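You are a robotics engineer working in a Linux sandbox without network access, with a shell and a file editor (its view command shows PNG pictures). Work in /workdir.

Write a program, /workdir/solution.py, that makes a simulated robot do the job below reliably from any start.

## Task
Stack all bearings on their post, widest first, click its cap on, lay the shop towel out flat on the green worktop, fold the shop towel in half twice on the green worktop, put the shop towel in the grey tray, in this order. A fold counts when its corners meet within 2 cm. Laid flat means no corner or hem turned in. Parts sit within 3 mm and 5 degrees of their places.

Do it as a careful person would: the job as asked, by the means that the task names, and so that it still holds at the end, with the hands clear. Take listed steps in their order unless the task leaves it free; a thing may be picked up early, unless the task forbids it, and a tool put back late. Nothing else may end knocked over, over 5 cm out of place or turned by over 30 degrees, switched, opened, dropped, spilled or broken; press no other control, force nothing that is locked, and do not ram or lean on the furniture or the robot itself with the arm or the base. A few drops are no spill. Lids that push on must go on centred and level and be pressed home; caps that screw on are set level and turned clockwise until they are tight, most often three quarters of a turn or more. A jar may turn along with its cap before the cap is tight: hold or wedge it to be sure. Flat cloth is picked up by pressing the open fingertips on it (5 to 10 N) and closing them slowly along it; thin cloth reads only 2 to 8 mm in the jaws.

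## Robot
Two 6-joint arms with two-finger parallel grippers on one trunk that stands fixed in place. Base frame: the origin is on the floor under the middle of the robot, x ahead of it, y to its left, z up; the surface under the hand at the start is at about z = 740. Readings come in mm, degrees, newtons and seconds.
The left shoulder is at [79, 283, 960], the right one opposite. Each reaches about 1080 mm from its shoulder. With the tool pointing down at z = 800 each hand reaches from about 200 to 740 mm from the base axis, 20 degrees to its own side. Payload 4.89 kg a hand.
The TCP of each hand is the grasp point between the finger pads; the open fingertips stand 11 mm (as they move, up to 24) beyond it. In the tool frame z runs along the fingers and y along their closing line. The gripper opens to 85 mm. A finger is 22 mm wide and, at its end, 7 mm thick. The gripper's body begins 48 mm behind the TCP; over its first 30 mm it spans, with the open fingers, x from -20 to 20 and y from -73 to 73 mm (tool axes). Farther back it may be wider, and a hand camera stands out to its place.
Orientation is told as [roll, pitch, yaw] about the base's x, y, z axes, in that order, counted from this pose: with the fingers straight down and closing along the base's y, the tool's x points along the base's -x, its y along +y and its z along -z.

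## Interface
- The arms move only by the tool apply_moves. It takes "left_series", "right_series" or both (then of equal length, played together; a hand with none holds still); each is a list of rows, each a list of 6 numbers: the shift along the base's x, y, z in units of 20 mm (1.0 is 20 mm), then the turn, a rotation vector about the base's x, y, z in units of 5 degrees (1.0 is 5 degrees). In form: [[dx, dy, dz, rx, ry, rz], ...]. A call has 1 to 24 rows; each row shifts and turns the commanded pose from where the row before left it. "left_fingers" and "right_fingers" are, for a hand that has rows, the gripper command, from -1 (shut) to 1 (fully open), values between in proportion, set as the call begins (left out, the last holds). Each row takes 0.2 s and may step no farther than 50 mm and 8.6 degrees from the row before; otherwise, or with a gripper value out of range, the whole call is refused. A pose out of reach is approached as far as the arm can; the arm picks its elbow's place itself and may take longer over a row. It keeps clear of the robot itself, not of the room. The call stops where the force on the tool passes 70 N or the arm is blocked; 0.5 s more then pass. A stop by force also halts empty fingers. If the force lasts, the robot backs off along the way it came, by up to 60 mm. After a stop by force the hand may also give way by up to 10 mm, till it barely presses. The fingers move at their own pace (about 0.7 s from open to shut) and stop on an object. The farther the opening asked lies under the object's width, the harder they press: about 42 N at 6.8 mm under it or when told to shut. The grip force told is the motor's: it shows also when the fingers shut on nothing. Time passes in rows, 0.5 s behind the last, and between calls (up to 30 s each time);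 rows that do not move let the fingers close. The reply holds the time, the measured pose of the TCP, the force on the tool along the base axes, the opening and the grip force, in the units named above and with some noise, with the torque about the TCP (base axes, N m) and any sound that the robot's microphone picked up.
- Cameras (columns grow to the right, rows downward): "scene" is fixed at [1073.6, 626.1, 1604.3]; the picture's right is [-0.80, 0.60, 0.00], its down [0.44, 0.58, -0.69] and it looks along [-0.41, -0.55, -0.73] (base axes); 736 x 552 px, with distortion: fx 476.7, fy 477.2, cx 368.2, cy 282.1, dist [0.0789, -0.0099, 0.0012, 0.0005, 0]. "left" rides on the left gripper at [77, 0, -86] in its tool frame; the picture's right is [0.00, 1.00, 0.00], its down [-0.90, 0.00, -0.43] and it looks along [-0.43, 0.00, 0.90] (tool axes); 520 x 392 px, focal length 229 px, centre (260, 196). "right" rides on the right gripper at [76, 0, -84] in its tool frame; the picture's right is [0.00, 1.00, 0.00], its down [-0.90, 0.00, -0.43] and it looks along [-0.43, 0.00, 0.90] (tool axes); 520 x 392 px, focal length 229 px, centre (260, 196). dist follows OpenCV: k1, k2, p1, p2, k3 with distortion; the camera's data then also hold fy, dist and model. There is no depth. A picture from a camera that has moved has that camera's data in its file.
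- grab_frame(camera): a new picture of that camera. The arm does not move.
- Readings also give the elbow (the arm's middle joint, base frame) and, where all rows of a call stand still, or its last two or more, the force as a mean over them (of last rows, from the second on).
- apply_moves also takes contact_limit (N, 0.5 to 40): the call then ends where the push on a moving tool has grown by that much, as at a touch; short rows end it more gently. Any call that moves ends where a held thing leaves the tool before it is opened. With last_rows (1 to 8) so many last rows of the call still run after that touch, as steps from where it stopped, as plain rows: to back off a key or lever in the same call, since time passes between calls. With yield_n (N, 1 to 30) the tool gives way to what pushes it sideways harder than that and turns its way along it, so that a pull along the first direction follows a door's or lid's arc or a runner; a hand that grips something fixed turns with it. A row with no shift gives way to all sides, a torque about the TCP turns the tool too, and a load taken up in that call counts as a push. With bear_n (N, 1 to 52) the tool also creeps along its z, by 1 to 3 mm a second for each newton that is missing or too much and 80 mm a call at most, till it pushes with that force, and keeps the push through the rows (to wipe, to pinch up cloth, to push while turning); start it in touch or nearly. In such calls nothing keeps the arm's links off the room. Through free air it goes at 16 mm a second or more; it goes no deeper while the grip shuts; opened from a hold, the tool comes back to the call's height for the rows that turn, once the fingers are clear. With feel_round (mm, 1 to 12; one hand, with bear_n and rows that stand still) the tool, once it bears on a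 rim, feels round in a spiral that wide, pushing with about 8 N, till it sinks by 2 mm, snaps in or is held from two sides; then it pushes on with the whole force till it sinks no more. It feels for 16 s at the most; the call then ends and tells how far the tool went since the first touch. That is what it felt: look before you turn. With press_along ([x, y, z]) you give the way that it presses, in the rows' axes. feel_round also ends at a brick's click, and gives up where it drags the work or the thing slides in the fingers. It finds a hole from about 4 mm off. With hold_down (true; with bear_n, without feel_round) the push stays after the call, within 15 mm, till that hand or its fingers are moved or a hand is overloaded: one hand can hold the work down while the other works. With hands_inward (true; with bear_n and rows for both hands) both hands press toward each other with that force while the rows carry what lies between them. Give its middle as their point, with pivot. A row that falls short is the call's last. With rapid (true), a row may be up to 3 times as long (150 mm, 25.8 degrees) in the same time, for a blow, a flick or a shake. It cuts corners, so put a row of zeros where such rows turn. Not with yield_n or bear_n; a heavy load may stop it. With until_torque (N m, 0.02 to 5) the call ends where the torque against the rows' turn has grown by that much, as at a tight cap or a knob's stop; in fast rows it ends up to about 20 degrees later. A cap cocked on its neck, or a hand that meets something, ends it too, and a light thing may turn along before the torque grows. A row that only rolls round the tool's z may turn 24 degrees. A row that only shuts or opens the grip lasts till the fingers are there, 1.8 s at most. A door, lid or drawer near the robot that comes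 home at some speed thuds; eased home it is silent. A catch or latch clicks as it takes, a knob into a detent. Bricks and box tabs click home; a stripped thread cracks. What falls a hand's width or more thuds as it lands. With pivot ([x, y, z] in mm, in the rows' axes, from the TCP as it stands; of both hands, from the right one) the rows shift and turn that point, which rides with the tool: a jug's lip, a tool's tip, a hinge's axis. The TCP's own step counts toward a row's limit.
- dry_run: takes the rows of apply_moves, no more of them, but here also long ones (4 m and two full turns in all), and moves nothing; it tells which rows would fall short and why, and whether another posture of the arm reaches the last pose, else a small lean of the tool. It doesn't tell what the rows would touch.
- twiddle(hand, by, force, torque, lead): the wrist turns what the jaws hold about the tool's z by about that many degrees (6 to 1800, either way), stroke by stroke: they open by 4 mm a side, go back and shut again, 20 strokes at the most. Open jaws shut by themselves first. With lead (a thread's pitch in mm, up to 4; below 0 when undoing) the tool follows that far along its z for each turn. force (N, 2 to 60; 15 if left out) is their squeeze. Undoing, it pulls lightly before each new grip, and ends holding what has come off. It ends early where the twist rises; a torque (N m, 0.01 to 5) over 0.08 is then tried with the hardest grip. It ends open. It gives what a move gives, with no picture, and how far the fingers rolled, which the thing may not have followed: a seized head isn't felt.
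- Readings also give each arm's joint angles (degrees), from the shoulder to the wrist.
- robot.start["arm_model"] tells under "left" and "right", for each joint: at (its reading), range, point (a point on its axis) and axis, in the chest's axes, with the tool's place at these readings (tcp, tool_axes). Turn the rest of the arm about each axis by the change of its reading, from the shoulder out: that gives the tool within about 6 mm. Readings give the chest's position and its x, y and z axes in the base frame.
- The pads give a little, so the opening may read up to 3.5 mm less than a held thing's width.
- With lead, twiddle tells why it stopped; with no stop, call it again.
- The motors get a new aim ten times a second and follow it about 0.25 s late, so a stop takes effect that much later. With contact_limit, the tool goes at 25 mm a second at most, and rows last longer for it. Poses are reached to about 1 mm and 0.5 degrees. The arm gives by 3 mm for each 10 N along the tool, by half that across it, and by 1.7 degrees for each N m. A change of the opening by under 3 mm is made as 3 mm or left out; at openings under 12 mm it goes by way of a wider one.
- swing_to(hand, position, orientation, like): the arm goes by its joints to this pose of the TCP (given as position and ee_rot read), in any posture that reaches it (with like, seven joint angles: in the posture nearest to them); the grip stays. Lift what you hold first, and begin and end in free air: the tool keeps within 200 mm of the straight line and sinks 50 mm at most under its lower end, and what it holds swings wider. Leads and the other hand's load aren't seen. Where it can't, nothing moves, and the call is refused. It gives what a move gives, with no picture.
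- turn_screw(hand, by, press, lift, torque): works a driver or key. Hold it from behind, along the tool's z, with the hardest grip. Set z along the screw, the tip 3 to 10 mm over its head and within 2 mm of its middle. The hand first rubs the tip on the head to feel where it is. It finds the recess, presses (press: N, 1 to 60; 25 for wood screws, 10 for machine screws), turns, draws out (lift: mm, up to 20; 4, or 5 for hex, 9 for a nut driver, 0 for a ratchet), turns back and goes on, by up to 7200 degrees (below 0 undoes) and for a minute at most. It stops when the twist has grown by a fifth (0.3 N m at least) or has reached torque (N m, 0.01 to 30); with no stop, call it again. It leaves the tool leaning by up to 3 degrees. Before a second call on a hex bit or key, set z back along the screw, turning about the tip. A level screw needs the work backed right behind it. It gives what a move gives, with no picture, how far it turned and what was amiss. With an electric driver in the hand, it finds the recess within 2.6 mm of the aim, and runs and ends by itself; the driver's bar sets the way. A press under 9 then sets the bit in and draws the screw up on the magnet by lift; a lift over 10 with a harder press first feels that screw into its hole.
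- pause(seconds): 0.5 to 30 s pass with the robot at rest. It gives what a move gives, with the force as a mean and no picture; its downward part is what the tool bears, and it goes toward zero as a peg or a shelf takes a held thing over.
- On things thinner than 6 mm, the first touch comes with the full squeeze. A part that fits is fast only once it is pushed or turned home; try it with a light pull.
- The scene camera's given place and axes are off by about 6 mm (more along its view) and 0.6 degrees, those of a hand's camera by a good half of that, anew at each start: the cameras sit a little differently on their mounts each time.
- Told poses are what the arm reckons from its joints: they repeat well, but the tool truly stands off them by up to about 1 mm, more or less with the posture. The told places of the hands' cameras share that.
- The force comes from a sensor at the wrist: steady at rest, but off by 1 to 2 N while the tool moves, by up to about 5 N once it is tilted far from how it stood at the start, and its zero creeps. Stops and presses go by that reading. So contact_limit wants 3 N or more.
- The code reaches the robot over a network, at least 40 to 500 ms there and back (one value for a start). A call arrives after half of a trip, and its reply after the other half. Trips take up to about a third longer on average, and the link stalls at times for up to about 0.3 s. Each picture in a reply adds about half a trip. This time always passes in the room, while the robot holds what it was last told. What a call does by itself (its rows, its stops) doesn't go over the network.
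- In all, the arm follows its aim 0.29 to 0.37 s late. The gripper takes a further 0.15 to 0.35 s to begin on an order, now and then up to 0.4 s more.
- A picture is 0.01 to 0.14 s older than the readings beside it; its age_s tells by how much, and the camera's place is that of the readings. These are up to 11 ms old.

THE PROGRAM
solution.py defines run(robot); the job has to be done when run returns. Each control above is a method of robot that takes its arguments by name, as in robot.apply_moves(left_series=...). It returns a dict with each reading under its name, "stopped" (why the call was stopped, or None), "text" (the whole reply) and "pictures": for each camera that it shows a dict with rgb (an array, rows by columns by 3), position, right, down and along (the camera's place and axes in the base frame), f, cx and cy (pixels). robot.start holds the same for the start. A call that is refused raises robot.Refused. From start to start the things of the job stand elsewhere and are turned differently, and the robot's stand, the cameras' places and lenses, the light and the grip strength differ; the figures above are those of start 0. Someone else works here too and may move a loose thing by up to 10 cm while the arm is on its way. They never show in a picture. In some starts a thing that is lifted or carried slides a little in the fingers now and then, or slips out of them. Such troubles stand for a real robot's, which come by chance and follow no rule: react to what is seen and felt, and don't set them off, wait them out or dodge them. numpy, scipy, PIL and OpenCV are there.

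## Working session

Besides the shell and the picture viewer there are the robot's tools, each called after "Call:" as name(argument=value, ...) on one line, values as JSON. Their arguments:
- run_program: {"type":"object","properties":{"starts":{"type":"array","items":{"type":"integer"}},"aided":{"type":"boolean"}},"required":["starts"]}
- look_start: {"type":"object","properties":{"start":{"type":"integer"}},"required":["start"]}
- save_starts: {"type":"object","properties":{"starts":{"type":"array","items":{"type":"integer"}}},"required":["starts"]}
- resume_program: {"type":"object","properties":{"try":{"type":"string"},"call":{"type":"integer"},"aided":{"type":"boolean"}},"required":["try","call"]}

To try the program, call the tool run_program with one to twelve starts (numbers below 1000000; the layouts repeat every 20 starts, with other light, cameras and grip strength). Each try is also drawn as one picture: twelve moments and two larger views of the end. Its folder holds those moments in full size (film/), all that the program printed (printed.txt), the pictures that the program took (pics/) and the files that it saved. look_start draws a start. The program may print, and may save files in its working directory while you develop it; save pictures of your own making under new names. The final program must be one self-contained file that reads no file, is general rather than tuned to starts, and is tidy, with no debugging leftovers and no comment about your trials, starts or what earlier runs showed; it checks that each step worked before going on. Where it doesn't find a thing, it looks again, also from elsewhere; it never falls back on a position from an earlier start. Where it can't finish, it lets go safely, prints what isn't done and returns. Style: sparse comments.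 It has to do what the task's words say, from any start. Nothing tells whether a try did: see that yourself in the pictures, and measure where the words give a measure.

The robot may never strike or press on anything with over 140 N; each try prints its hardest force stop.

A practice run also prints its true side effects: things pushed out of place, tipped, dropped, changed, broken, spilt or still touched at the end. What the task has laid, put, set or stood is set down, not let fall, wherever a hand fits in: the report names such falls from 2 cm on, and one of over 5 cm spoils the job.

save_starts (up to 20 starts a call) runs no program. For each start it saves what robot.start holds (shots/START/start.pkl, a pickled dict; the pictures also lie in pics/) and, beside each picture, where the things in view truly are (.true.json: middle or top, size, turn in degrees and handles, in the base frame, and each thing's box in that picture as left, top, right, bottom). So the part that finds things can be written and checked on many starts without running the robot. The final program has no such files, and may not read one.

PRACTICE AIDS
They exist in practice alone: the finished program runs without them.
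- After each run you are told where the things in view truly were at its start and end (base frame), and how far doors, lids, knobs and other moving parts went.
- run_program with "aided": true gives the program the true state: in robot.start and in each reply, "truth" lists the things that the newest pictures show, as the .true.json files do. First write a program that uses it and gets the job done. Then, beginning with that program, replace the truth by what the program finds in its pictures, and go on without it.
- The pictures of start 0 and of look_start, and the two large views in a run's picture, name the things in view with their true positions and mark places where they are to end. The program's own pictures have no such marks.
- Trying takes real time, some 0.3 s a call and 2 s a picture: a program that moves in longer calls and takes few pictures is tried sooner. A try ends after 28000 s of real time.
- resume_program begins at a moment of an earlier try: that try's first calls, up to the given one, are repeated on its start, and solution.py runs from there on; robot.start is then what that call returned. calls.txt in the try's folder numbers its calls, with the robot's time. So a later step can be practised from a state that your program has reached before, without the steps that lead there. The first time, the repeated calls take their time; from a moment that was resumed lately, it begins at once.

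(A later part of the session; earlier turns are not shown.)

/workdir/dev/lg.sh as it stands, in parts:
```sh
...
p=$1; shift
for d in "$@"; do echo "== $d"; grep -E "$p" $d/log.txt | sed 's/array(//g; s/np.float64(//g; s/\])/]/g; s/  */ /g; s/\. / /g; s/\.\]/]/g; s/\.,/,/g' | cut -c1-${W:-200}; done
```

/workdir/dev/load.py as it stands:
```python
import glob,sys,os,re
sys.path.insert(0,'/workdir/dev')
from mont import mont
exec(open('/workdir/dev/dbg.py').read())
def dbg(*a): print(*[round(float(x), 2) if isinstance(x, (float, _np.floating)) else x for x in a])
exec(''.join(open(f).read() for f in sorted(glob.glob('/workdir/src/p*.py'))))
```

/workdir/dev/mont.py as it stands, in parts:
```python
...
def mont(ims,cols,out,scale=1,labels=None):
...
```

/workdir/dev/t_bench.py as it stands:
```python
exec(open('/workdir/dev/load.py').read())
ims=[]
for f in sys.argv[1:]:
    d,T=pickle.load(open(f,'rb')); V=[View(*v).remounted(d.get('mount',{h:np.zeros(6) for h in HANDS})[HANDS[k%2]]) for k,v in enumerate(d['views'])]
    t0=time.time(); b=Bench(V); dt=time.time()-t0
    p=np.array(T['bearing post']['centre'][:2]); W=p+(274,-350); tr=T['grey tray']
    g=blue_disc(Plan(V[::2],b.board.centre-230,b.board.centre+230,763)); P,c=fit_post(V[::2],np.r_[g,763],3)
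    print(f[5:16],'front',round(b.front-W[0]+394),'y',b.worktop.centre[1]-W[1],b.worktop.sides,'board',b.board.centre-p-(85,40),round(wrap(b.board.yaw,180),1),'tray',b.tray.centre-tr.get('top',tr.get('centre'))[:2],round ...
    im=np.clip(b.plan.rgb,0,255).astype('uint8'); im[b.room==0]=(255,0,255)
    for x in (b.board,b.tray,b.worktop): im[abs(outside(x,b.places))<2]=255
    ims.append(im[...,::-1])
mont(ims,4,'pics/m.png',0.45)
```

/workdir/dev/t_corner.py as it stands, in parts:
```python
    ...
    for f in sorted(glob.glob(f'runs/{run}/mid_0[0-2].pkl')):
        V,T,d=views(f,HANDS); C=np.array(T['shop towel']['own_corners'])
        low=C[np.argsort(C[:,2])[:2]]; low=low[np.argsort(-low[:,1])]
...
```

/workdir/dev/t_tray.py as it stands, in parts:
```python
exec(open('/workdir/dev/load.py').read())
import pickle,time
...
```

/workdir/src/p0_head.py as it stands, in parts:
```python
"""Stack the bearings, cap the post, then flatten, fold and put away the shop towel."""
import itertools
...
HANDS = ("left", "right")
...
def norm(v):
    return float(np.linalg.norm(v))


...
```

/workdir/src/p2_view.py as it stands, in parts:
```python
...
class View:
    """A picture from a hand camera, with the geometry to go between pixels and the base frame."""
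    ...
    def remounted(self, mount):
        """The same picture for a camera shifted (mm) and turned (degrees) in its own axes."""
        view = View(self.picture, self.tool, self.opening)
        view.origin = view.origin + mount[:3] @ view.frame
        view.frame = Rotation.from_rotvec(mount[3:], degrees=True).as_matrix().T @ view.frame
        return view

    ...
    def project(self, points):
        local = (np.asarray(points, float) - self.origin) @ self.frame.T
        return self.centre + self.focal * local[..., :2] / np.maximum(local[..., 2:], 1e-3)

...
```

View /workdir/pics/m.png

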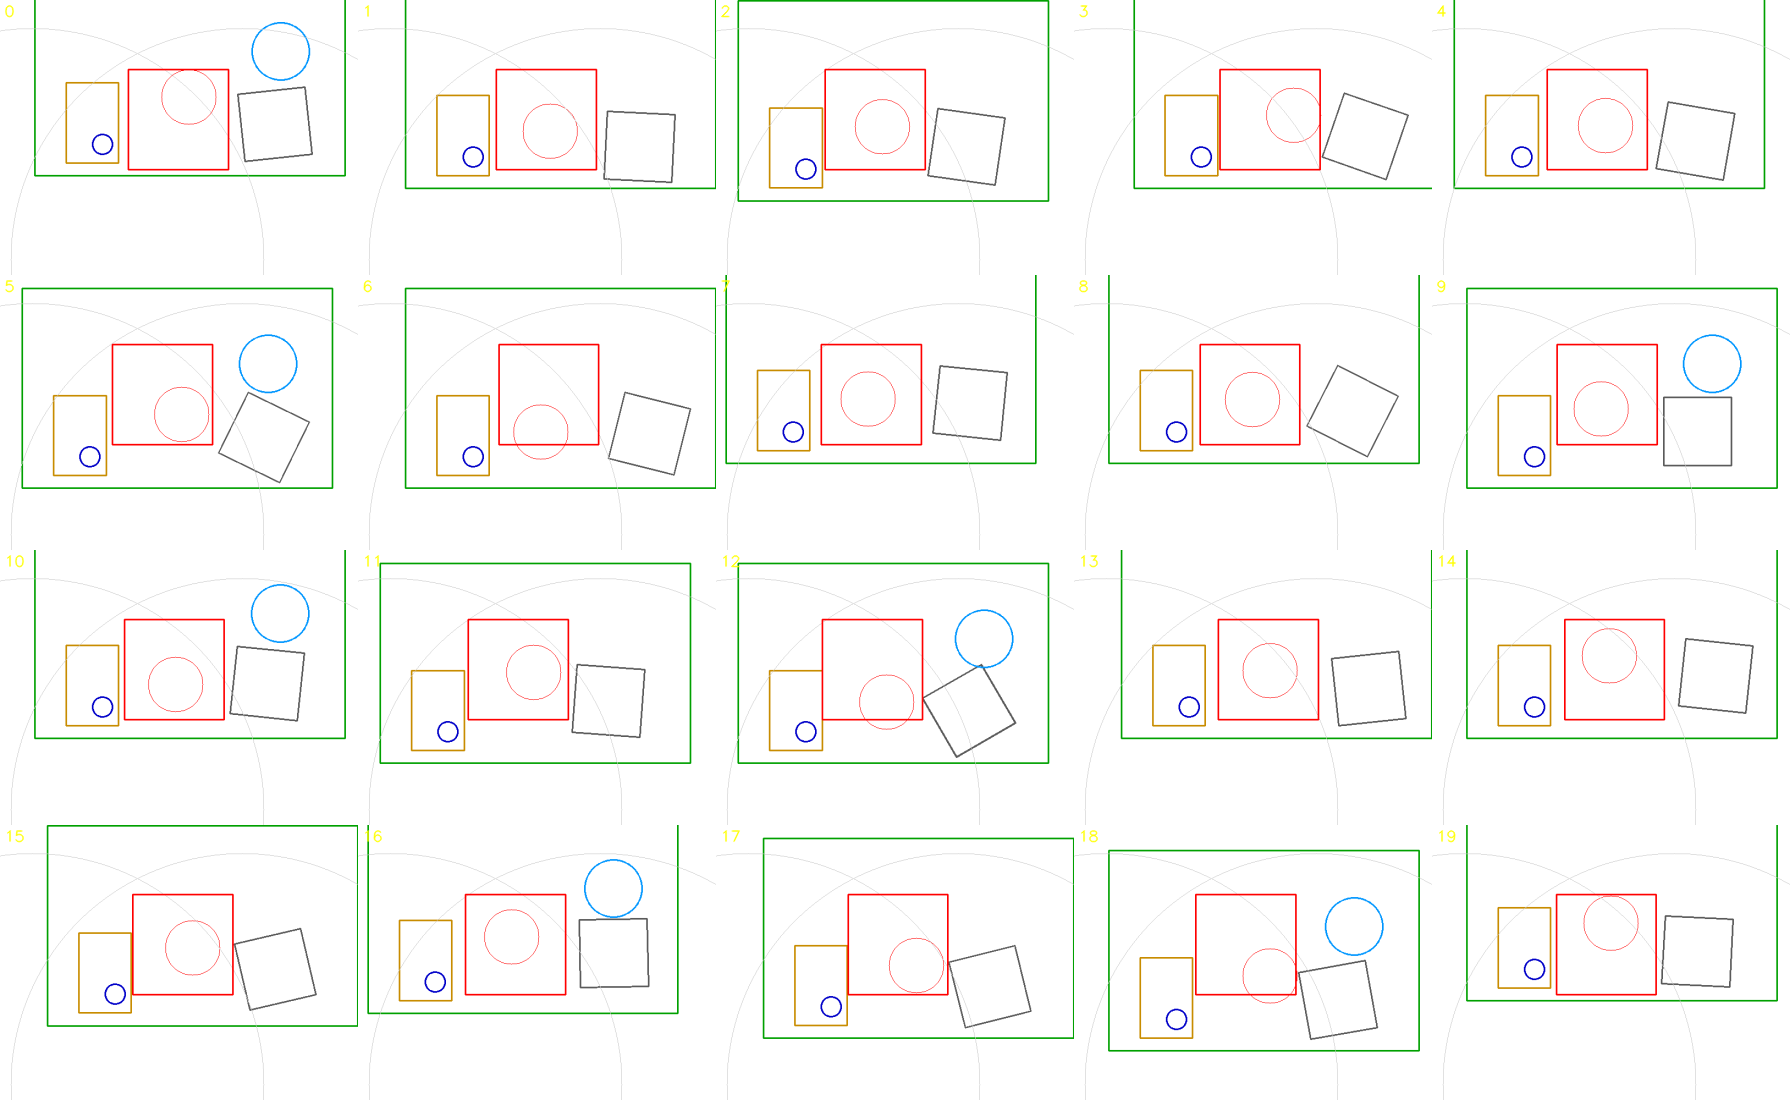

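```bash
cd /workdir && cat dev/mont.py; ls runs/021_start{3,7,18,0}/cloth* | wc -l; ls runs/021_start3 | tr '\n' ' '; python3 dev/mont.py 8 0.33 runs/021_start3/cloth_0[0-6].jpg runs/021_start0/cloth_05.jpg runs/021_start7/cloth_0[0-6].jpg runs/021_start0/cloth_07.jpg  runs/021_start18/cloth_*.jpg; ls -la pics/m.png
```

```text
import sys,cv2,numpy as np,os
def mont(ims,cols,out,scale=1,labels=None):
    ims=[cv2.resize(i,None,fx=scale,fy=scale,interpolation=cv2.INTER_CUBIC if scale>1 else cv2.INTER_AREA) for i in ims]
    h=max(i.shape[0] for i in ims); w=max(i.shape[1] for i in ims)
    rows=(len(ims)+cols-1)//cols
    M=np.zeros((rows*h,cols*w,3),np.uint8)
    for k,i in enumerate(ims):
        if i.ndim==2: i=cv2.cvtColor(i,cv2.COLOR_GRAY2BGR)
        i=i.copy()
        if labels: cv2.putText(i,labels[k],(4,16),0,0.5,(0,255,255),1,cv2.LINE_AA)
        M[k//cols*h:k//cols*h+i.shape[0],k%cols*w:k%cols*w+i.shape[1]]=i
    cv2.imwrite(out,M)
if __name__=='__main__':
    cols=int(sys.argv[1]); sc=float(sys.argv[2]); fs=sys.argv[3:]
    mont([cv2.imread(f) for f in fs],cols,'/workdir/pics/m.png',sc,[os.path.basename(f)[:-4] for f in fs])
38
calls.txt cloth_00.jpg cloth_01.jpg cloth_02.jpg cloth_03.jpg cloth_04.jpg cloth_05.jpg cloth_06.jpg film film.png log.txt overview_00.pkl pics printed.txt solution.py survey_00.pkl survey_01.pkl survey_02.pkl survey_03.pkl survey_04.pkl survey_05.pkl survey_06.pkl -rw-r--r-- 1 agent agent 2314306 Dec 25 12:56 pics/m.png
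```

View /workdir/pics/m.png

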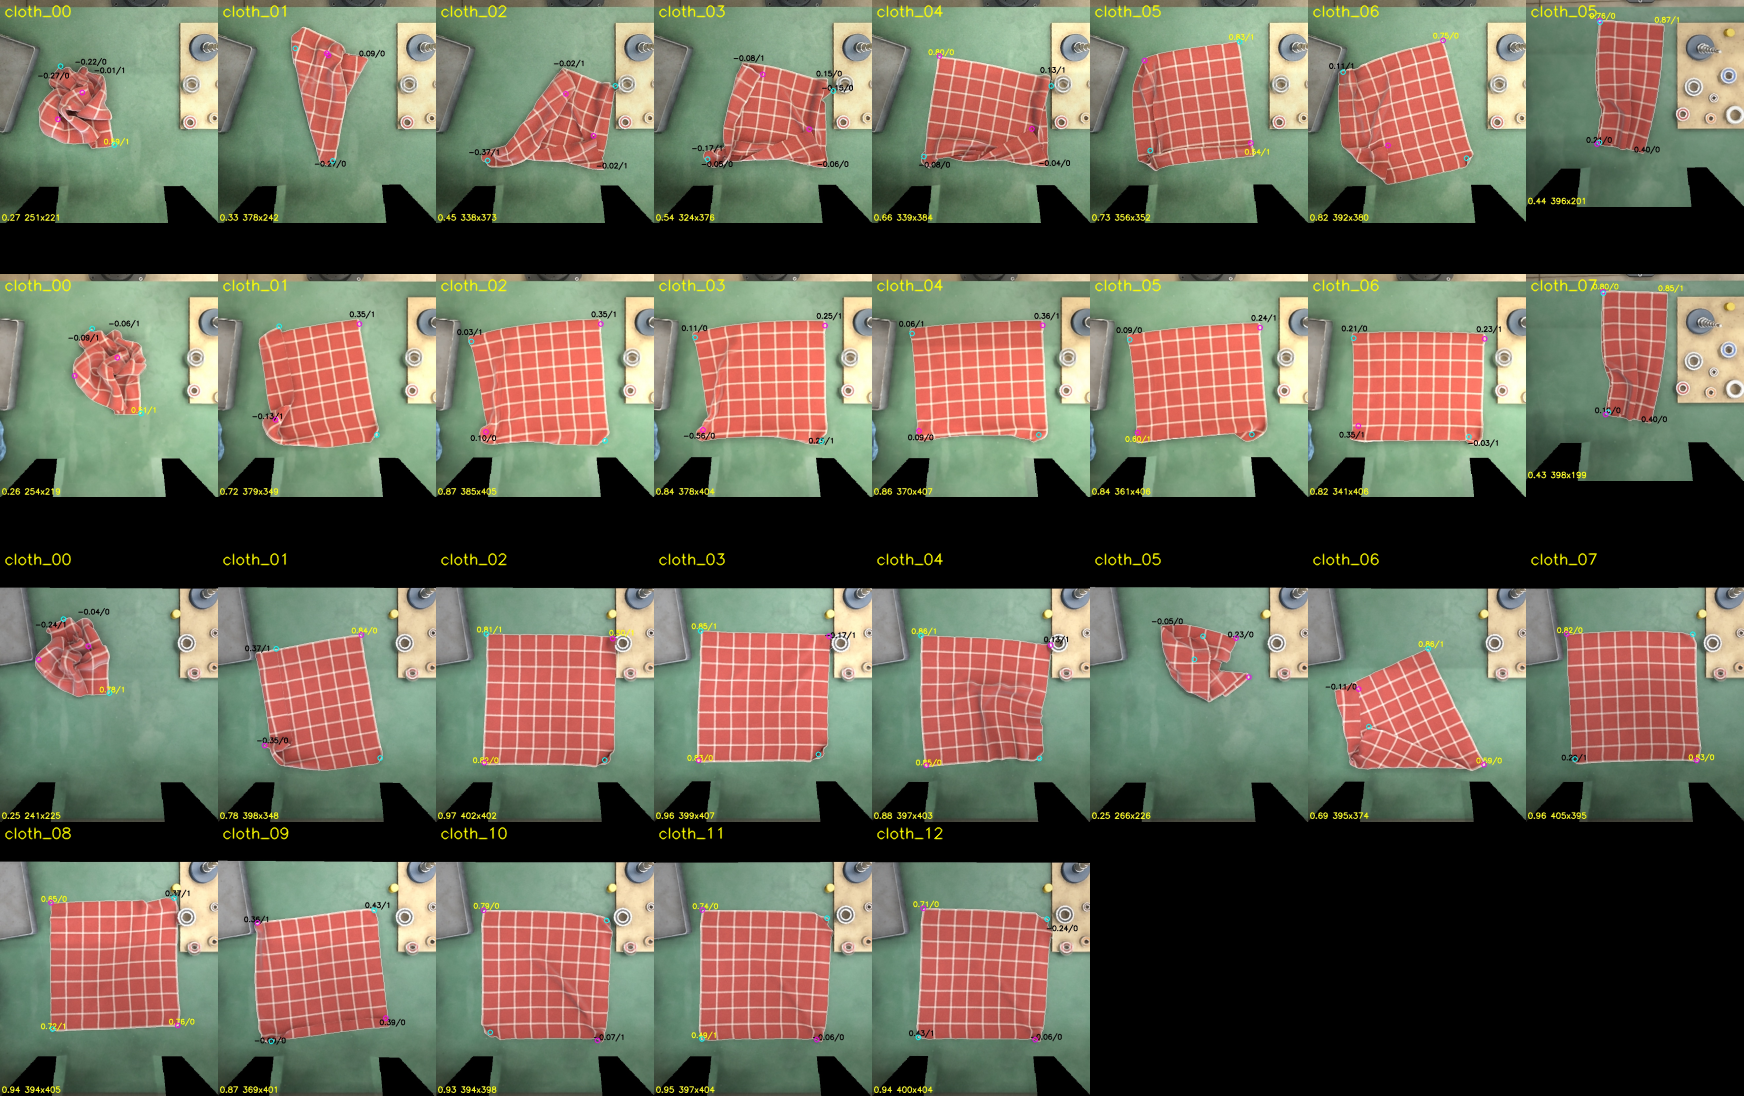

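```bash
cd /workdir && for s in 0 8 12 15 16; do echo "== $s"; grep -E "^(fold|   movers|   tips|   targets|   ends|   TRUE (before|pinched|mid)|GAPS fold)" -B0 runs/021_start$s/log.txt | sed 's/array(//g; s/\])/]/g; s/  */ /g; s/\. / /g; s/\.\]/]/g; s/\.,/,/g' | awk '/TRUE mid/{m=$0;next} /targets/{t=$0;next} /GAPS/{print m; print t} {print}' | grep -v "None$" | cut -c1-190; grep -B3 "^GAPS fold" runs/021_start$s/log.txt | grep "TRUE survey"; done
```

```text
== 0
fold 1 0.0 [(135, 20), (47, 20)]
--
 TRUE before [[821, 34, 755], [821, -343, 759], [434, -354, 741], [438, 34, 751]] 1.0 759.0
 movers ([825.1, 41.1], [825.9, 37.2], 4) ([ 829 , -353.6], [ 828.9, -349.9], 5)
--
 TRUE pinched [[812, 24, 777], [813, -338, 771], [455, -351, 741], [455, 31, 751]] 0.95 777.0
 tips [811.3 23.6 749.7] [ 813.9 -335.8 750.7] 1.9 1.5 [-0.3 -6.7 0.4]
--
--
--
--
 TRUE mid [[461, 30, 787], [475, -339, 780], [456, -352, 741], [441, 35, 751]] 0.5 787.0
 targets ([434.5, 41.3], [465.7, 23.5, 761.7], 1.5) ([ 451.1, -352.3], [ 478.3, -332.7, 761.6], 1.5) [ 0.6 -2.7 -0.2]
GAPS fold1 [ 7 7 386 390 391 396] 0.51
 ends ([439.1, 40.6], [433.5, 46.3], [430.5, 48.1], 4) ([ 450.5, -352.6], [ 454, -356], [ 453.7, -352 ], 4)
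--
--
--
--
   TRUE survey [[434, 43, 749], [457, -347, 746], [456, -352, 741], [437, 38, 746]] 0.51 751.0
== 8
fold 1 0.0 [(137, 20), (47, 20)]
--
 TRUE before [[819, 36, 750], [823, -341, 758], [434, -355, 753], [433, 27, 752]] 0.99 758.0
 movers ([817.5, 44.1], [821.4, 39.3], 3) ([ 829.1, -352 ], [ 829, -349], 3)
--
 TRUE pinched [[806, 16, 771], [814, -327, 769], [449, -353, 754], [445, 26, 752]] 0.98 771.0
 tips [807 14.3 749.6] [ 814.7 -325.8 749 ] 2.1 1.6 [ 0.3 -0.6 -0.7]
--
--
--
--
 TRUE mid [[457, 25, 782], [470, -342, 779], [449, -353, 754], [438, 26, 752]] 0.5 782.0
 targets ([431.9, 32.9], [461.1, 17.9, 761.7], 2.1) ([ 444.5, -356.6], [ 473.3, -335.8, 760.9], 1.6) [ 1.3 -1.2 0.8]
GAPS fold1 [ 8 11 376 383 387 394] 0.51
 ends ([433.3, 33.6], [429.1, 37.9], [434.1, 40 ], 11) ([ 444.8, -355.6], [ 446.9, -359.5], [ 448.9, -358.5], 2)
--
fold 2 0.0 [(-45, 20), (43, 20)]
--
 TRUE before [[427, -194, 749], [812, -201, 745], [819, -206, 746], [437, -197, 751]] 0.5 754.0
 movers ([827.7, -8 ], [828.3, -5.7], 2) ([ 821.9, -204.3], [ 819.7, -206 ], 0)
--
 TRUE pinched [[438, -189, 748], [806, -183, 763], [811, -180, 765], [447, -192, 751]] 0.5 765.0
 tips [813.9 -30.2 748.8] [ 806.6 -181.7 750.3] 2.9 3.1 [-0.3 -3.7 0.4]
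--
--
--
--
 TRUE mid [[434, -188, 747], [456, -180, 773], [451, -175, 777], [445, -193, 750]] 0.25 779.0
 targets ([444.1, 0.9], [472 , -19.9, 762.6], 3.1) ([ 434, -198], [ 458.3, -176.3, 762.9], 3.1) [ -0.1 -15.9 1.3]
GAPS fold2 [11 12 15 21 22 25] 0.25
 ends ([443.4, 1.6], [439.9, 3.6], [437.6, 0.6], 11) ([ 429.4, -198 ], [ 420.9, -196.6], [ 417.7, -199.5], 14)
--
 TRUE pinched [[439, -188, 743], [443, -178, 754], [449, -192, 755], [446, -196, 743]] 0.24 776.0
   TRUE survey [[438, 37, 750], [452, -350, 746], [448, -357, 746], [438, 26, 752]] 0.51 755.0
   TRUE survey [[434, -188, 744], [436, -178, 755], [435, -184, 765], [442, -196, 744]] 0.25 768.0
== 12
fold 1 0.0 [(-46, 10), (46, 20)]
--
 TRUE before [[824, -273, 744], [825, 111, 757], [433, 119, 741], [438, -274, 749]] 1.0 757.0
 movers ([832.1, 119.2], [831.7, 117.2], 3) ([ 829.3, -275.4], [ 826 , -268.6], 4)
--
 TRUE pinched [[810, -247, 753], [816, 94, 768], [454, 121, 741], [454, -271, 749]] 0.97 769.0
 tips [817.1 92.9 748.5] [ 811.9 -244.1 750.5] 1.5 2.4 [ 1 0.4 -1 ]
--
--
--
--
 TRUE mid [[473, -256, 764], [481, 98, 780], [454, 121, 741], [452, -272, 747]] 0.5 780.0
 targets ([455.4, 107.2], [481.5, 94.1, 761.1], 1.5) ([ 445.7, -273.5], [ 472.6, -254.1, 761 ], 2.4) [ 1 0.1 -0.8]
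GAPS fold1 [ 18 24 373 377 390 393] 0.5
 ends ([454.7, 111.5], [458.4, 120.4], [464.3, 114.3], 1) ([ 443 , -274.5], [ 443 , -274.7], [ 442.1, -281.4], 6)
--
fold 2 0.0 [(-44, 20), (46, 20)]
--
 TRUE before [[819, -139, 761], [443, -148, 747], [431, -157, 741], [819, -146, 751]] 0.51 765.0
 movers ([824.7, 46.5], [825.5, 47.1], 2) ([ 832.5, -150 ], [ 830.9, -149.3], 9)
--
 TRUE pinched [[820, -117, 775], [451, -142, 747], [438, -151, 741], [813, -127, 759]] 0.49 775.0
 tips [812.3 22.9 749.3] [ 814.7 -122.6 750.4] 2.4 3.5 [ 0.3 -0.9 -0.5]
--
fold 2 2.0 [(-45, 20), (47, 20)]
--
 TRUE before [[818, -137, 762], [440, -143, 747], [427, -151, 741], [811, -136, 750]] 0.5 762.0
 movers ([828, 48], [825.3, 48.3], 9) ([ 829.5, -145.1], [ 826.2, -139.2], 7)
--
 TRUE pinched [[816, -104, 785], [453, -145, 747], [440, -152, 741], [806, -116, 763]] 0.49 785.0
 tips [807 19.2 748.4] [ 808.3 -111.1 748.9] 2.9 3.3 [ 0.1 -6.5 -0.3]
--
--
--
--
 TRUE mid [[451, -132, 794], [448, -145, 747], [437, -152, 741], [466, -136, 776]] 0.25 794.0
 targets ([444.1, 43.6], [474.2, 19.5, 763.2], 3.3) ([ 434.1, -152.9], [ 466.3, -129.7, 762.4], 3.3) [ 0.3 -15.2 -0.5]
GAPS fold2 [14 17 24 27 34 39] 0.27
 ends ([443.4, 42.6], [436 , 46.1], [413.4, 41.7], 13) ([ 434.4, -153.6], [ 419.1, -151.6], [ 431.2, -150.2], 5)
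--
 TRUE pinched [[417, -143, 741], [452, -146, 744], [441, -152, 741], [459, -140, 759]] 0.26 773.0
   TRUE survey [[457, -268, 766], [463, 105, 756], [454, 121, 741], [451, -272, 749]] 0.5 773.0
   TRUE survey [[421, -145, 741], [448, -145, 746], [437, -152, 741], [448, -135, 768]] 0.27 770.0
== 15
fold 1 0.0 [(-42, 20), (49, 20)]
--
 TRUE before [[841, -371, 748], [820, 18, 741], [426, -10, 741], [463, -399, 749]] 0.99 753.0
 movers ([822.8, 19.4], [821.2, 23 ], 4) ([ 848.7, -375.5], [ 846.9, -372.4], 6)
--
 TRUE pinched [[831, -357, 773], [808, 6, 749], [441, -6, 741], [472, -393, 750]] 0.98 773.0
 tips [808 6.3 749.5] [ 830.5 -356.9 749.8] 2.3 2.0 [ 1.8 -11.4 -1.1]
--
--
--
--
 TRUE mid [[488, -380, 783], [467, -15, 761], [438, -6, 741], [470, -394, 745]] 0.5 783.0
 targets ([439.4, 2.5], [468.1, -13.1, 761.3], 2.3) ([ 466.7, -396.3], [ 492.6, -373.7, 761.4], 2.0) [ 1.8 -3.6 -0.8]
GAPS fold1 [ 24 25 376 381 387 391] 0.51
 ends ([439.5, 2.6], [434.8, 2.2], [433.5, 6.1], 7) ([ 465.9, -397.2], [ 464.2, -401.5], [ 462.1, -400.6], 5)
--
--
--
--
   TRUE survey [[468, -391, 764], [456, -15, 756], [438, -6, 741], [467, -396, 741]] 0.51 764.0
== 16
fold 1 0.0 [(135, 20), (45, 20)]
--
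 TRUE before [[822, -246, 758], [436, -265, 741], [431, 131, 741], [821, 124, 754]] 0.99 758.0
 movers ([830.2, 136.8], [826.4, 134.7], 8) ([ 830 , -259.3], [ 832.8, -251.3], 8)
--
 TRUE pinched [[810, -231, 773], [457, -268, 741], [447, 129, 741], [822, 99, 766]] 0.97 773.0
 tips [811.1 109.5 749.4] [ 815.7 -224.7 748.8] 2.5 2.1 [-0.3 -0.9 -0.2]
--
--
--
--
 TRUE mid [[486, -253, 784], [460, -267, 741], [439, 128, 741], [449, 106, 777]] 0.47 784.0
 targets ([436, 131], [464.5, 113.6, 761.8], 2.9) ([ 456.8, -262.3], [ 484.5, -240.4, 761.2], 2.1) [ 0.8 -10.7 0.1]
GAPS fold1 [ 10 17 377 386 387 396] 0.51
 ends ([436.3, 130.6], [426.3, 137.2], [425.1, 143.1], 15) ([ 456.5, -262 ], [ 444.5, -262.1], [ 445.2, -254.2], 8)
--
fold 2 0.0 [(-47, 20), (42, 20)]
--
 TRUE before [[818, -156, 741], [827, -141, 741], [433, -138, 741], [441, -143, 741]] 0.5 757.0
 movers ([829.8, 43.5], [831.4, 42.3], 0) ([ 822.6, -159.1], [ 827.6, -157.4], 7)
--
 TRUE pinched [[807, -134, 749], [827, -127, 748], [443, -132, 741], [452, -137, 741]] 0.49 772.0
 tips [816.9 17.8 748.9] [ 812.1 -129.2 748.8] 2.9 2.5 [-0.1 -5.3 -0.5]
--
fold 2 2.0 [(-46, 20), (44, 20)]
--
 TRUE before [[816, -143, 741], [822, -125, 741], [432, -134, 741], [443, -138, 741]] 0.5 757.0
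 movers ([823.7, 49.9], [824.9, 47.3], 3) ([ 822.1, -149.8], [ 822.9, -146.6], 10)
--
 TRUE pinched [[804, -121, 755], [818, -107, 747], [444, -133, 741], [456, -139, 741]] 0.48 774.0
 tips [808.9 21.6 749.8] [ 805.9 -118.3 748.3] 3.2 4.0 [-0.4 -3.9 -0.7]
--
--
--
--
 TRUE mid [[472, -115, 768], [458, -97, 763], [445, -134, 741], [457, -139, 741]] 0.25 786.0
 targets ([430.7, 47.5], [462.1, 25.4, 762.9], 3.2) ([ 439.6, -132.3], [ 470.2, -110.9, 762.6], 3.2) [ 0 -0.9 0.2]
GAPS fold2 [13 17 26 32 33 41] 0.26
 ends ([430.7, 47.9], [423.7, 50 ], [436.7, 28.3], 14) ([ 439 , -132.3], [ 431.9, -140 ], [ 438.3, -122.1], 10)
--
 TRUE pinched [[442, -129, 760], [468, -101, 758], [450, -133, 741], [465, -138, 741]] 0.24 779.0
   TRUE survey [[445, -258, 741], [460, -267, 741], [439, 128, 741], [435, 119, 741]] 0.51 757.0
   TRUE survey [[434, -135, 754], [447, -106, 758], [445, -134, 741], [455, -142, 741]] 0.26 770.0
```

```bash
cd /workdir && cat > dev/t_close.py <<'EOF'
exec(open('/workdir/dev/load.py').read())
ims=[];lab=[]
for f in sys.argv[1:]:
    d,T=pickle.load(open(f,'rb')); C=np.array(T['shop towel']['own_corners'])
    for k,(p,t,o) in enumerate(d['views'][:-2]):
        h=HANDS[k] if len(d['views'])==4 else 'right'
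        v=View(p,t,o).remounted(d['mount'][h]); c=C[np.linalg.norm(C[:,:2]-t[:2],axis=1).argmin()]
        if norm(c[:2]-t[:2])>130 and h=='left': continue
        u=v.project(c).astype(int); im=cv2.resize(np.pad(v.rgb,((80,80),(80,80),(0,0)))[u[1]+30:u[1]+130,u[0]+30:u[0]+130],None,fx=3.4,fy=3.4,interpolation=cv2.INTER_CUBIC)
        for q in C: w=((v.project(q)-u+50.5)*3.4).astype(int); cv2.circle(im,tuple(map(int,w)),3,(0,255,255),1); cv2.putText(im,str(int(q[2]-740)),tuple(map(int,w+(5,0))),0,.4,(0,255,255))
        ims.append(im[...,::-1]); lab.append(f[9:-4]+h[0])
mont(ims,5,'pics/m.png',1,lab)
EOF
python3 dev/t_close.py runs/021_start0/survey_04.pkl runs/021_start8/survey_0{4,6,7}.pkl runs/021_start12/survey_{09,13}.pkl runs/021_start15/survey_11.pkl runs/021_start16/survey_{04,09,10}.pkl
```

```text
(no output)
```

View /workdir/pics/m.png

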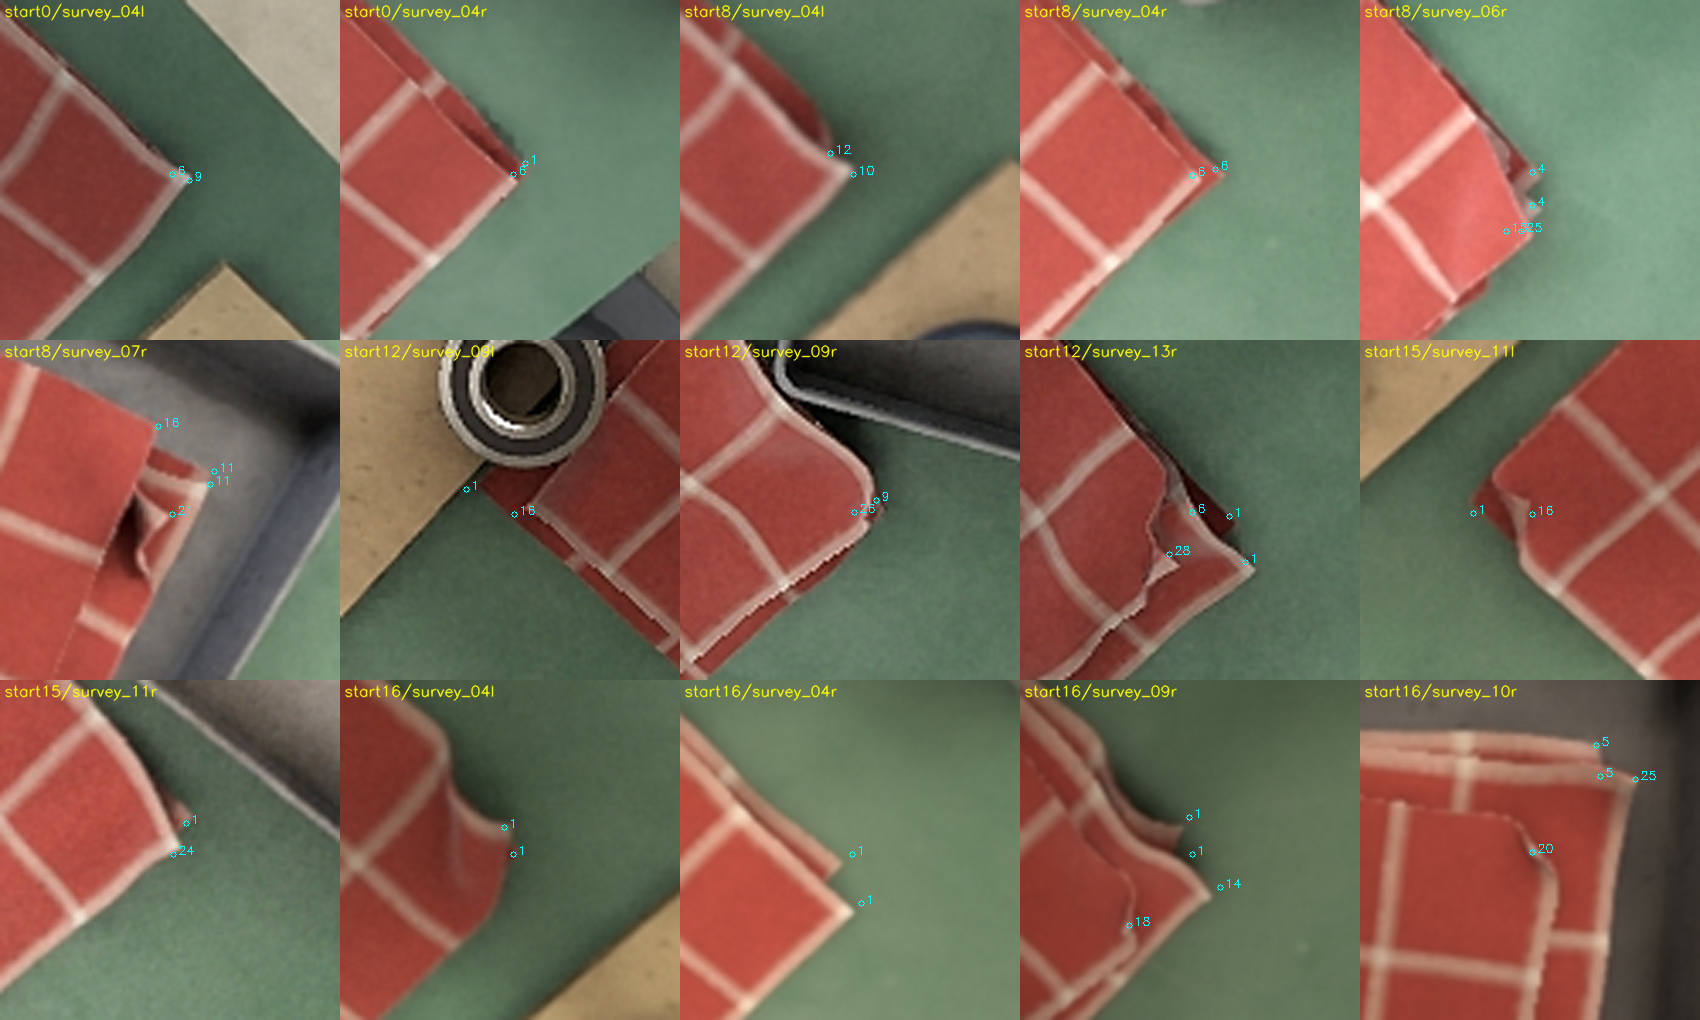

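```bash
cd /workdir && f() { sed 's/  */ /g; s/\. / /g; s/\.\]/]/g' | cut -c1-200; }; echo 18; awk '/^survey 3 /{p=1} /^survey 5 /{p=0} p' runs/021_start18/log.txt | grep -v "tray\|1050\]\| 1050 " | f; echo 0; awk '/^HALF/{p=1} /^survey 5 /{p=0} p' runs/021_start0/log.txt | grep -v "tray\| 1050" | f;  echo 8; awk '/^HALF/{p=1} /^survey 5 /{p=0} p' runs/021_start8/log.txt | grep -v "tray\| 1050" | f; echo 15; awk '/^survey 4 /{p=1} /^survey 5 /{p=0} p' runs/021_start15/log.txt | grep -v "tray\| 1050" | f; echo 0; awk '/^survey 2 /{p=1} /^survey 3 /{p=0} p' runs/021_start0/log.txt | grep -v "tray\| 1050" | f
```

```text
18
survey 3 123.8 0.96 0.95 [394 384 390 397] [ 1.8 7 18.8 2.9] [ 630.8 -130.9] -1.52 -0.47
 mv 128.0 9 {'l': 26, 'r': 26} |l [765.1 8.8 916.8 0 0.4 -52.8] F[0 0.5 0.4] o25.6/0 |r [ 627.1 -137.2 913.4 0.1 -0.5 36.9] F[ 1 -0.6 0.5] o26.5/0 
smooth [823.3 53.1] 18.84 left 0 14 2.8
 mv 130.2 6 |l [767.1 10.3 768.7 0.3 -0.4 -52.8] F[0.1 0.4 0.1] o25.6/0 |r [ 627.5 -137.1 765.4 -0.2 0 37.5] F[-2.1 -0.7 7.7] o26.5/1 
 mv 132.8 8 |l [834.8 62 768.1 -0.3 0.2 -52.7] F[-0.8 0.3 0.4] o26.5/0 
 mv 134.8 5 |l [834.7 61.5 917.7 -0.2 0.2 -52.8] F[-1.1 0.6 0 ] o25.6/0 |r [ 625.3 -138.1 910.8 -0.1 0.2 37.5] F[-0.2 -0.3 -0.6] o26.5/0 
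 mv 137.6 9 {'l': 85, 'r': 85} |l [ 428.9 469.2 1050 -0.2 -0.4 0.3] F[-0.4 0.3 0.7] o84.8/0 |r [ 555.9 -136.5 1090.1 0 7.9 -0 ] F[-0.4 -0.6 -0.9] o85.3/0 
 mv 140.1 3 {'l': 85, 'r': 85} |l [ 431.4 470.6 1050.4 0.4 0.6 0.2] F[0 0.7 1.1] o84.8/0 |r [ 759.5 -138.3 1069.6 0 5.1 -0.1] F[-0.5 -0.3 -0.1] o85.3/0 
 TRUE survey [[834, -303, 750], [441, -319, 741], [470, 74, 741], [813, 40, 750]] 0.89 766.0
survey 4 140.1 0.88 0.88 [398 354 359 398] [ 3.2 0 13.3 3.5] [ 643.3 -122 ] -1.22 -6.47
 mv 144.4 9 {'l': 26, 'r': 26} |l [776.9 4.2 916.2 0.2 0 -43.9] F[-0.7 0.8 0.3] o26.5/0 |r [ 633.5 -133.3 913.4 0.2 0.1 46.1] F[ 0.1 0.4 -0.4] o25.6/0 
smooth [824 51.9] 13.26 left 0 14 1.2
 mv 146.6 6 |l [779 4.7 766.7 0 -0.3 -43.9] F[-0.4 0.9 0.6] o26.5/0 |r [ 634.1 -133.7 765.5 0.1 0.1 46.1] F[-1.3 -0.3 5.5] o25.6/0 
 mv 150.0 7 |l [833.8 61.8 766.7 -0.3 0.1 -43.4] F[-1.6 -1.5 0.9] o16.8/0 
 mv 152.8 5 |l [833.2 61.9 916.2 -0.5 0 -43.8] F[-1 0 0.8] o24.4/0 |r [ 633.1 -133.6 910.9 0.1 0.1 46.5] F[ 0.6 1.6 -0.4] o25.6/0 
 mv 155.7 9 {'l': 85, 'r': 85} |l [ 429.4 469.6 1050.3 0 -0.3 0.3] F[-0.2 1.4 0.7] o85.3/0 |r [ 554.5 -137.4 1090.2 -0.1 8.2 -0.1] F[-0.2 -0.6 -0.1] o85.3/0 
 mv 157.8 3 {'l': 85, 'r': 85} |l [ 430.8 470.3 1050.3 0.3 0.1 -0.3] F[-0.9 0 0.8] o85.3/0 |r [ 759.5 -137.7 1070.2 -0.3 5.1 0 ] F[ 0.2 -0.4 -0.5] o85.3/0 
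 TRUE survey [[567, 14, 747], [513, -151, 741], [449, -25, 744], [443, -125, 756]] 0.27 785.0
0
HALF 11.47
slide [ 539.4 -150.2] [ 629.4 -165.2] [625 -52.6] 87.34 11.46
 mv 187.2 9 {'l': 30, 'r': 30} |l [ 589.8 -57.2 915.6 -0.2 -0.1 -118.8] F[ 0.1 -0.3 0.3] o29.6/0 |r [ 488.8 -242.7 915.3 0 0 61.5] F[-0.4 0.4 0.9] o30.0/0 
 mv 190.7 8 |l [ 590.5 -57.6 764.3 0.1 -0.1 -118.8] F[-0.4 -0.1 1.5] o30.0/0 |r [ 489.2 -242.5 765.9 0 0 61 ] F[-0.3 0.6 2.9] o30.0/0 
 mv 196.5 34 |l [549.3 -96.9 764.6 0.3 0.3 -40.9] F[0.4 0.2 0.5] o29.6/0 |r [ 708.7 -234.9 765.6 0.4 -0.2 139.1] F[-1.9 -1.4 6.1] o30.0/1 
 mv 199.5 34 |l [535.1 1.6 764.8 0.1 0 -31.4] F[ 0 -1 0.2] o30.0/0 |r [ 715.3 -109.1 765.7 0.3 0.3 148.4] F[ 0.4 -2.2 5.4] o30.0/1 
 mv 201.4 4 |l [535 2.3 914.2 0.1 0.1 -31.4] F[-0.4 -0.2 -0.1] o29.6/0 |r [ 715 -108 914 0.1 0.1 148.4] F[-0.4 -0.5 -0.1] o30.0/0 
 TRUE survey [[440, -160, 749], [809, -161, 751], [814, -168, 742], [445, -159, 747]] 0.45 770.0
8
HALF 6.47
slide [ 535.9 -156.7] [ 595.9 -171.7] [ 625 -101] 88.17 6.91
 mv 178.3 9 {'l': 30, 'r': 30} |l [ 589.2 -64.8 915.2 -0.2 0 -119.3] F[ 0.1 -0.1 0.3] o30.4/0 |r [ 483.8 -247.6 915.2 0 -0.2 60.7] F[-0.3 -0.6 0.4] o29.9/0 
 mv 180.9 8 |l [ 588 -64.1 765.8 0.2 -0.1 -119.8] F[-0.9 -0.8 2.5] o30.7/0 |r [ 484.4 -248.8 765.8 0.3 0 60.2] F[-1.1 -0.4 4.2] o30.4/1 
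 mv 186.7 30 |l [ 508.8 -113.6 765.2 0.2 -0.4 -33.7] F[2.3 1.7 4.6] o30.7/1 |r [ 683.9 -229.6 765.8 -0.1 0.1 146.7] F[-2.3 -2.1 6.2] o29.9/1 
 mv 188.8 30 |l [535 -47.6 765.6 -0.2 -0.1 -31.6] F[-0.5 -2.2 4.6] o30.7/0 |r [ 714.6 -156.2 765.8 -0.1 0.1 148.7] F[-1.9 -2.7 5.3] o29.6/2 
 mv 191.5 4 |l [533.9 -47.4 913 0 0 -31.6] F[-0.2 -0.2 0.2] o30.4/0 |r [ 714.7 -156.7 913.4 -0.3 -0.1 148.7] F[-0.8 0.4 0.1] o29.1/0 
 mv 194.6 10 {'l': 85, 'r': 85} |l [ 429.5 469.4 1049.4 -0.2 -0.1 0.1] F[-0.5 0.1 1.1] o85.3/0 |r [ 553.8 -100.9 1089.8 -0.1 8 0 ] F[-1.2 -0.2 -0.3] o85.3/0 
 TRUE survey [[427, -194, 749], [812, -201, 745], [819, -206, 746], [437, -197, 751]] 0.5 754.0
15
survey 4 154.2 0.97 0.98 [397 391 398 380] [ 2.1 3.3 2.4 18 ] [ 629.6 -184.3] -0.52 5.99
 mv 158.8 10 {'l': 26, 'r': 26} |r [ 780.3 -328 918.6 0.1 0.1 36.2] F[-0.2 0.6 0 ] o26.1/0 |l [ 628.7 -182.9 913 -0.1 0.3 -53.4] F[ 0.3 0.4 -0.4] o26.1/0 
smooth [ 821.5 -385.2] 18.01 right 0 14 2.8
 mv 160.8 6 |r [ 780.4 -328.9 768.3 -0.1 0 36.3] F[0.2 0.2 0.3] o26.1/0 |l [ 629.2 -183.1 765.5 0.1 0 -54 ] F[-0.3 0.9 5.1] o26.1/0 
 mv 163.0 7 |r [ 830.4 -397.2 768.7 0.1 -0.1 36.3] F[ 0.3 -0.3 0.2] o26.4/0 
 mv 164.8 5 |r [ 829.8 -396.9 917.9 0 -0.1 36.3] F[-0.5 -0.4 -0.5] o26.1/0 |l [ 628.4 -182.1 911.7 -0.2 0.1 -53.4] F[ 0.7 0.4 -1 ] o26.1/0 
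 mv 167.9 10 {'l': 85, 'r': 85} |l [ 429.9 469.8 1049 -0.1 0 -0.4] F[ 0.1 -0.9 -0.8] o85.3/0 |r [ 554.8 -181 1089.9 0.1 8.1 0.2] F[-0.3 -0.7 0.3] o85.3/0 
 TRUE survey [[848, -37, 744], [454, 2, 741], [463, -392, 741], [820, -399, 741]] 0.91 761.0
0
survey 2 117.1 0.97 0.97 [399 394 395 395] [ 3.5 7 3.8 16.6] [ 626.8 -158.9] 0.51 29.0
 mv 122.6 10 {'l': 26, 'r': 26} |r [ 770 -319.6 917.2 0.2 -0.1 60.8] F[-0.5 0.4 0.4] o26.3/0 |l [ 626.1 -157.9 913.5 -0.1 -0.5 -29.6] F[-0.1 -0.3 0 ] o26.3/0 
smooth [ 828.7 -353.6] 16.55 right 0 14 2.8
 mv 125.7 6 |r [ 770.5 -321.3 768.1 -0.2 0 60.3] F[-0.5 0.7 0.5] o26.3/0 |l [ 624.8 -159.7 764.1 -0.1 0 -29.1] F[ 0.5 0 -0.1] o26.3/0 
 mv 128.1 7 |r [ 840.8 -360.7 768.4 -0.1 0 60.7] F[-0.6 0.8 -0.2] o26.3/0 
 mv 130.3 5 |r [ 841 -359.9 917.9 -0.2 0 60.7] F[-0.6 0.2 0.1] o26.3/0 |l [ 624.9 -158.8 912.9 -0.1 -0.1 -29.6] F[0.3 0 0.2] o26.3/0 
 mv 133.3 10 {'l': 85, 'r': 85} |l [ 429.3 469.6 1049.8 -0.2 0.2 0.2] F[ 0.1 -0.4 0 ] o85.1/0 |r [ 554.9 -153 1090.2 -0.1 7.7 -0.1] F[-0.5 1 0.7] o85.1/0 
 TRUE survey [[821, 34, 755], [821, -343, 759], [434, -354, 741], [438, 34, 751]] 1.0 759.0
```

```bash
cd /workdir && python3 dev/t_bench.py runs/021_start{3,7,8,15,16,0,12,18}/overview_00.pkl | grep -v "   post" | cut -c1-170
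```

```text
021_start3/ front -5 y -1.0 [ 800. 1242.] board [ 0.4 -1.1] 0.1 tray [105.  -39.8] -0.3 post [-0.6 -0.1] [ 0.4 -1. ] 0.23 2.2
021_start7/ front -5 y -3.0 [ 800. 1242.] board [ 1.1 -0.6] 0.1 tray [ 1.3 -2.1] -0.3 post [ 1.1 -2.6] [1.6 0.3] 0.25 2.2
021_start8/ front -7 y 0.0 [ 802. 1240.] board [-1.3 -0.7] -0.1 tray [ 1.3 -1. ] -0.0 post [-1.3  2.3] [-2.1 -0.4] 0.22 2.0
021_start15 front -5 y 0.0 [ 800. 1240.] board [0.4 0.8] -0.0 tray [ 0.9 -1.3] 0.4 post [-1.6 -0.2] [0.7 0.6] 0.23 2.0
021_start16 front -7 y 0.0 [ 802. 1240.] board [-0.9  0.4] -0.1 tray [-1.1 -1.3] 0.2 post [-0.9 -2.6] [-2.1  1.4] 0.22 2.0
021_start0/ front -5 y -1.0 [ 750. 1242.] board [-0.6 -0.3] 0.0 tray [ 0.4 -1.6] 0.1 post [ 1.4 -0.3] [ 0.8 -0.4] 0.25 2.0
021_start12 front -5 y -1.0 [ 808. 1238.] board [ 0.1 -0.2] -0.0 tray [ 1.5 -0. ] 0.5 post [-1.9 -0.2] [ 0.1 -0.4] 0.25 1.6
021_start18 front -7 y 1.0 [ 820. 1242.] board [-0.2  1.2] 0.0 tray [ 1.5 -0.3] -0.3 post [0.8 1.2] [-0.3  1.5] 0.25 2.1
```

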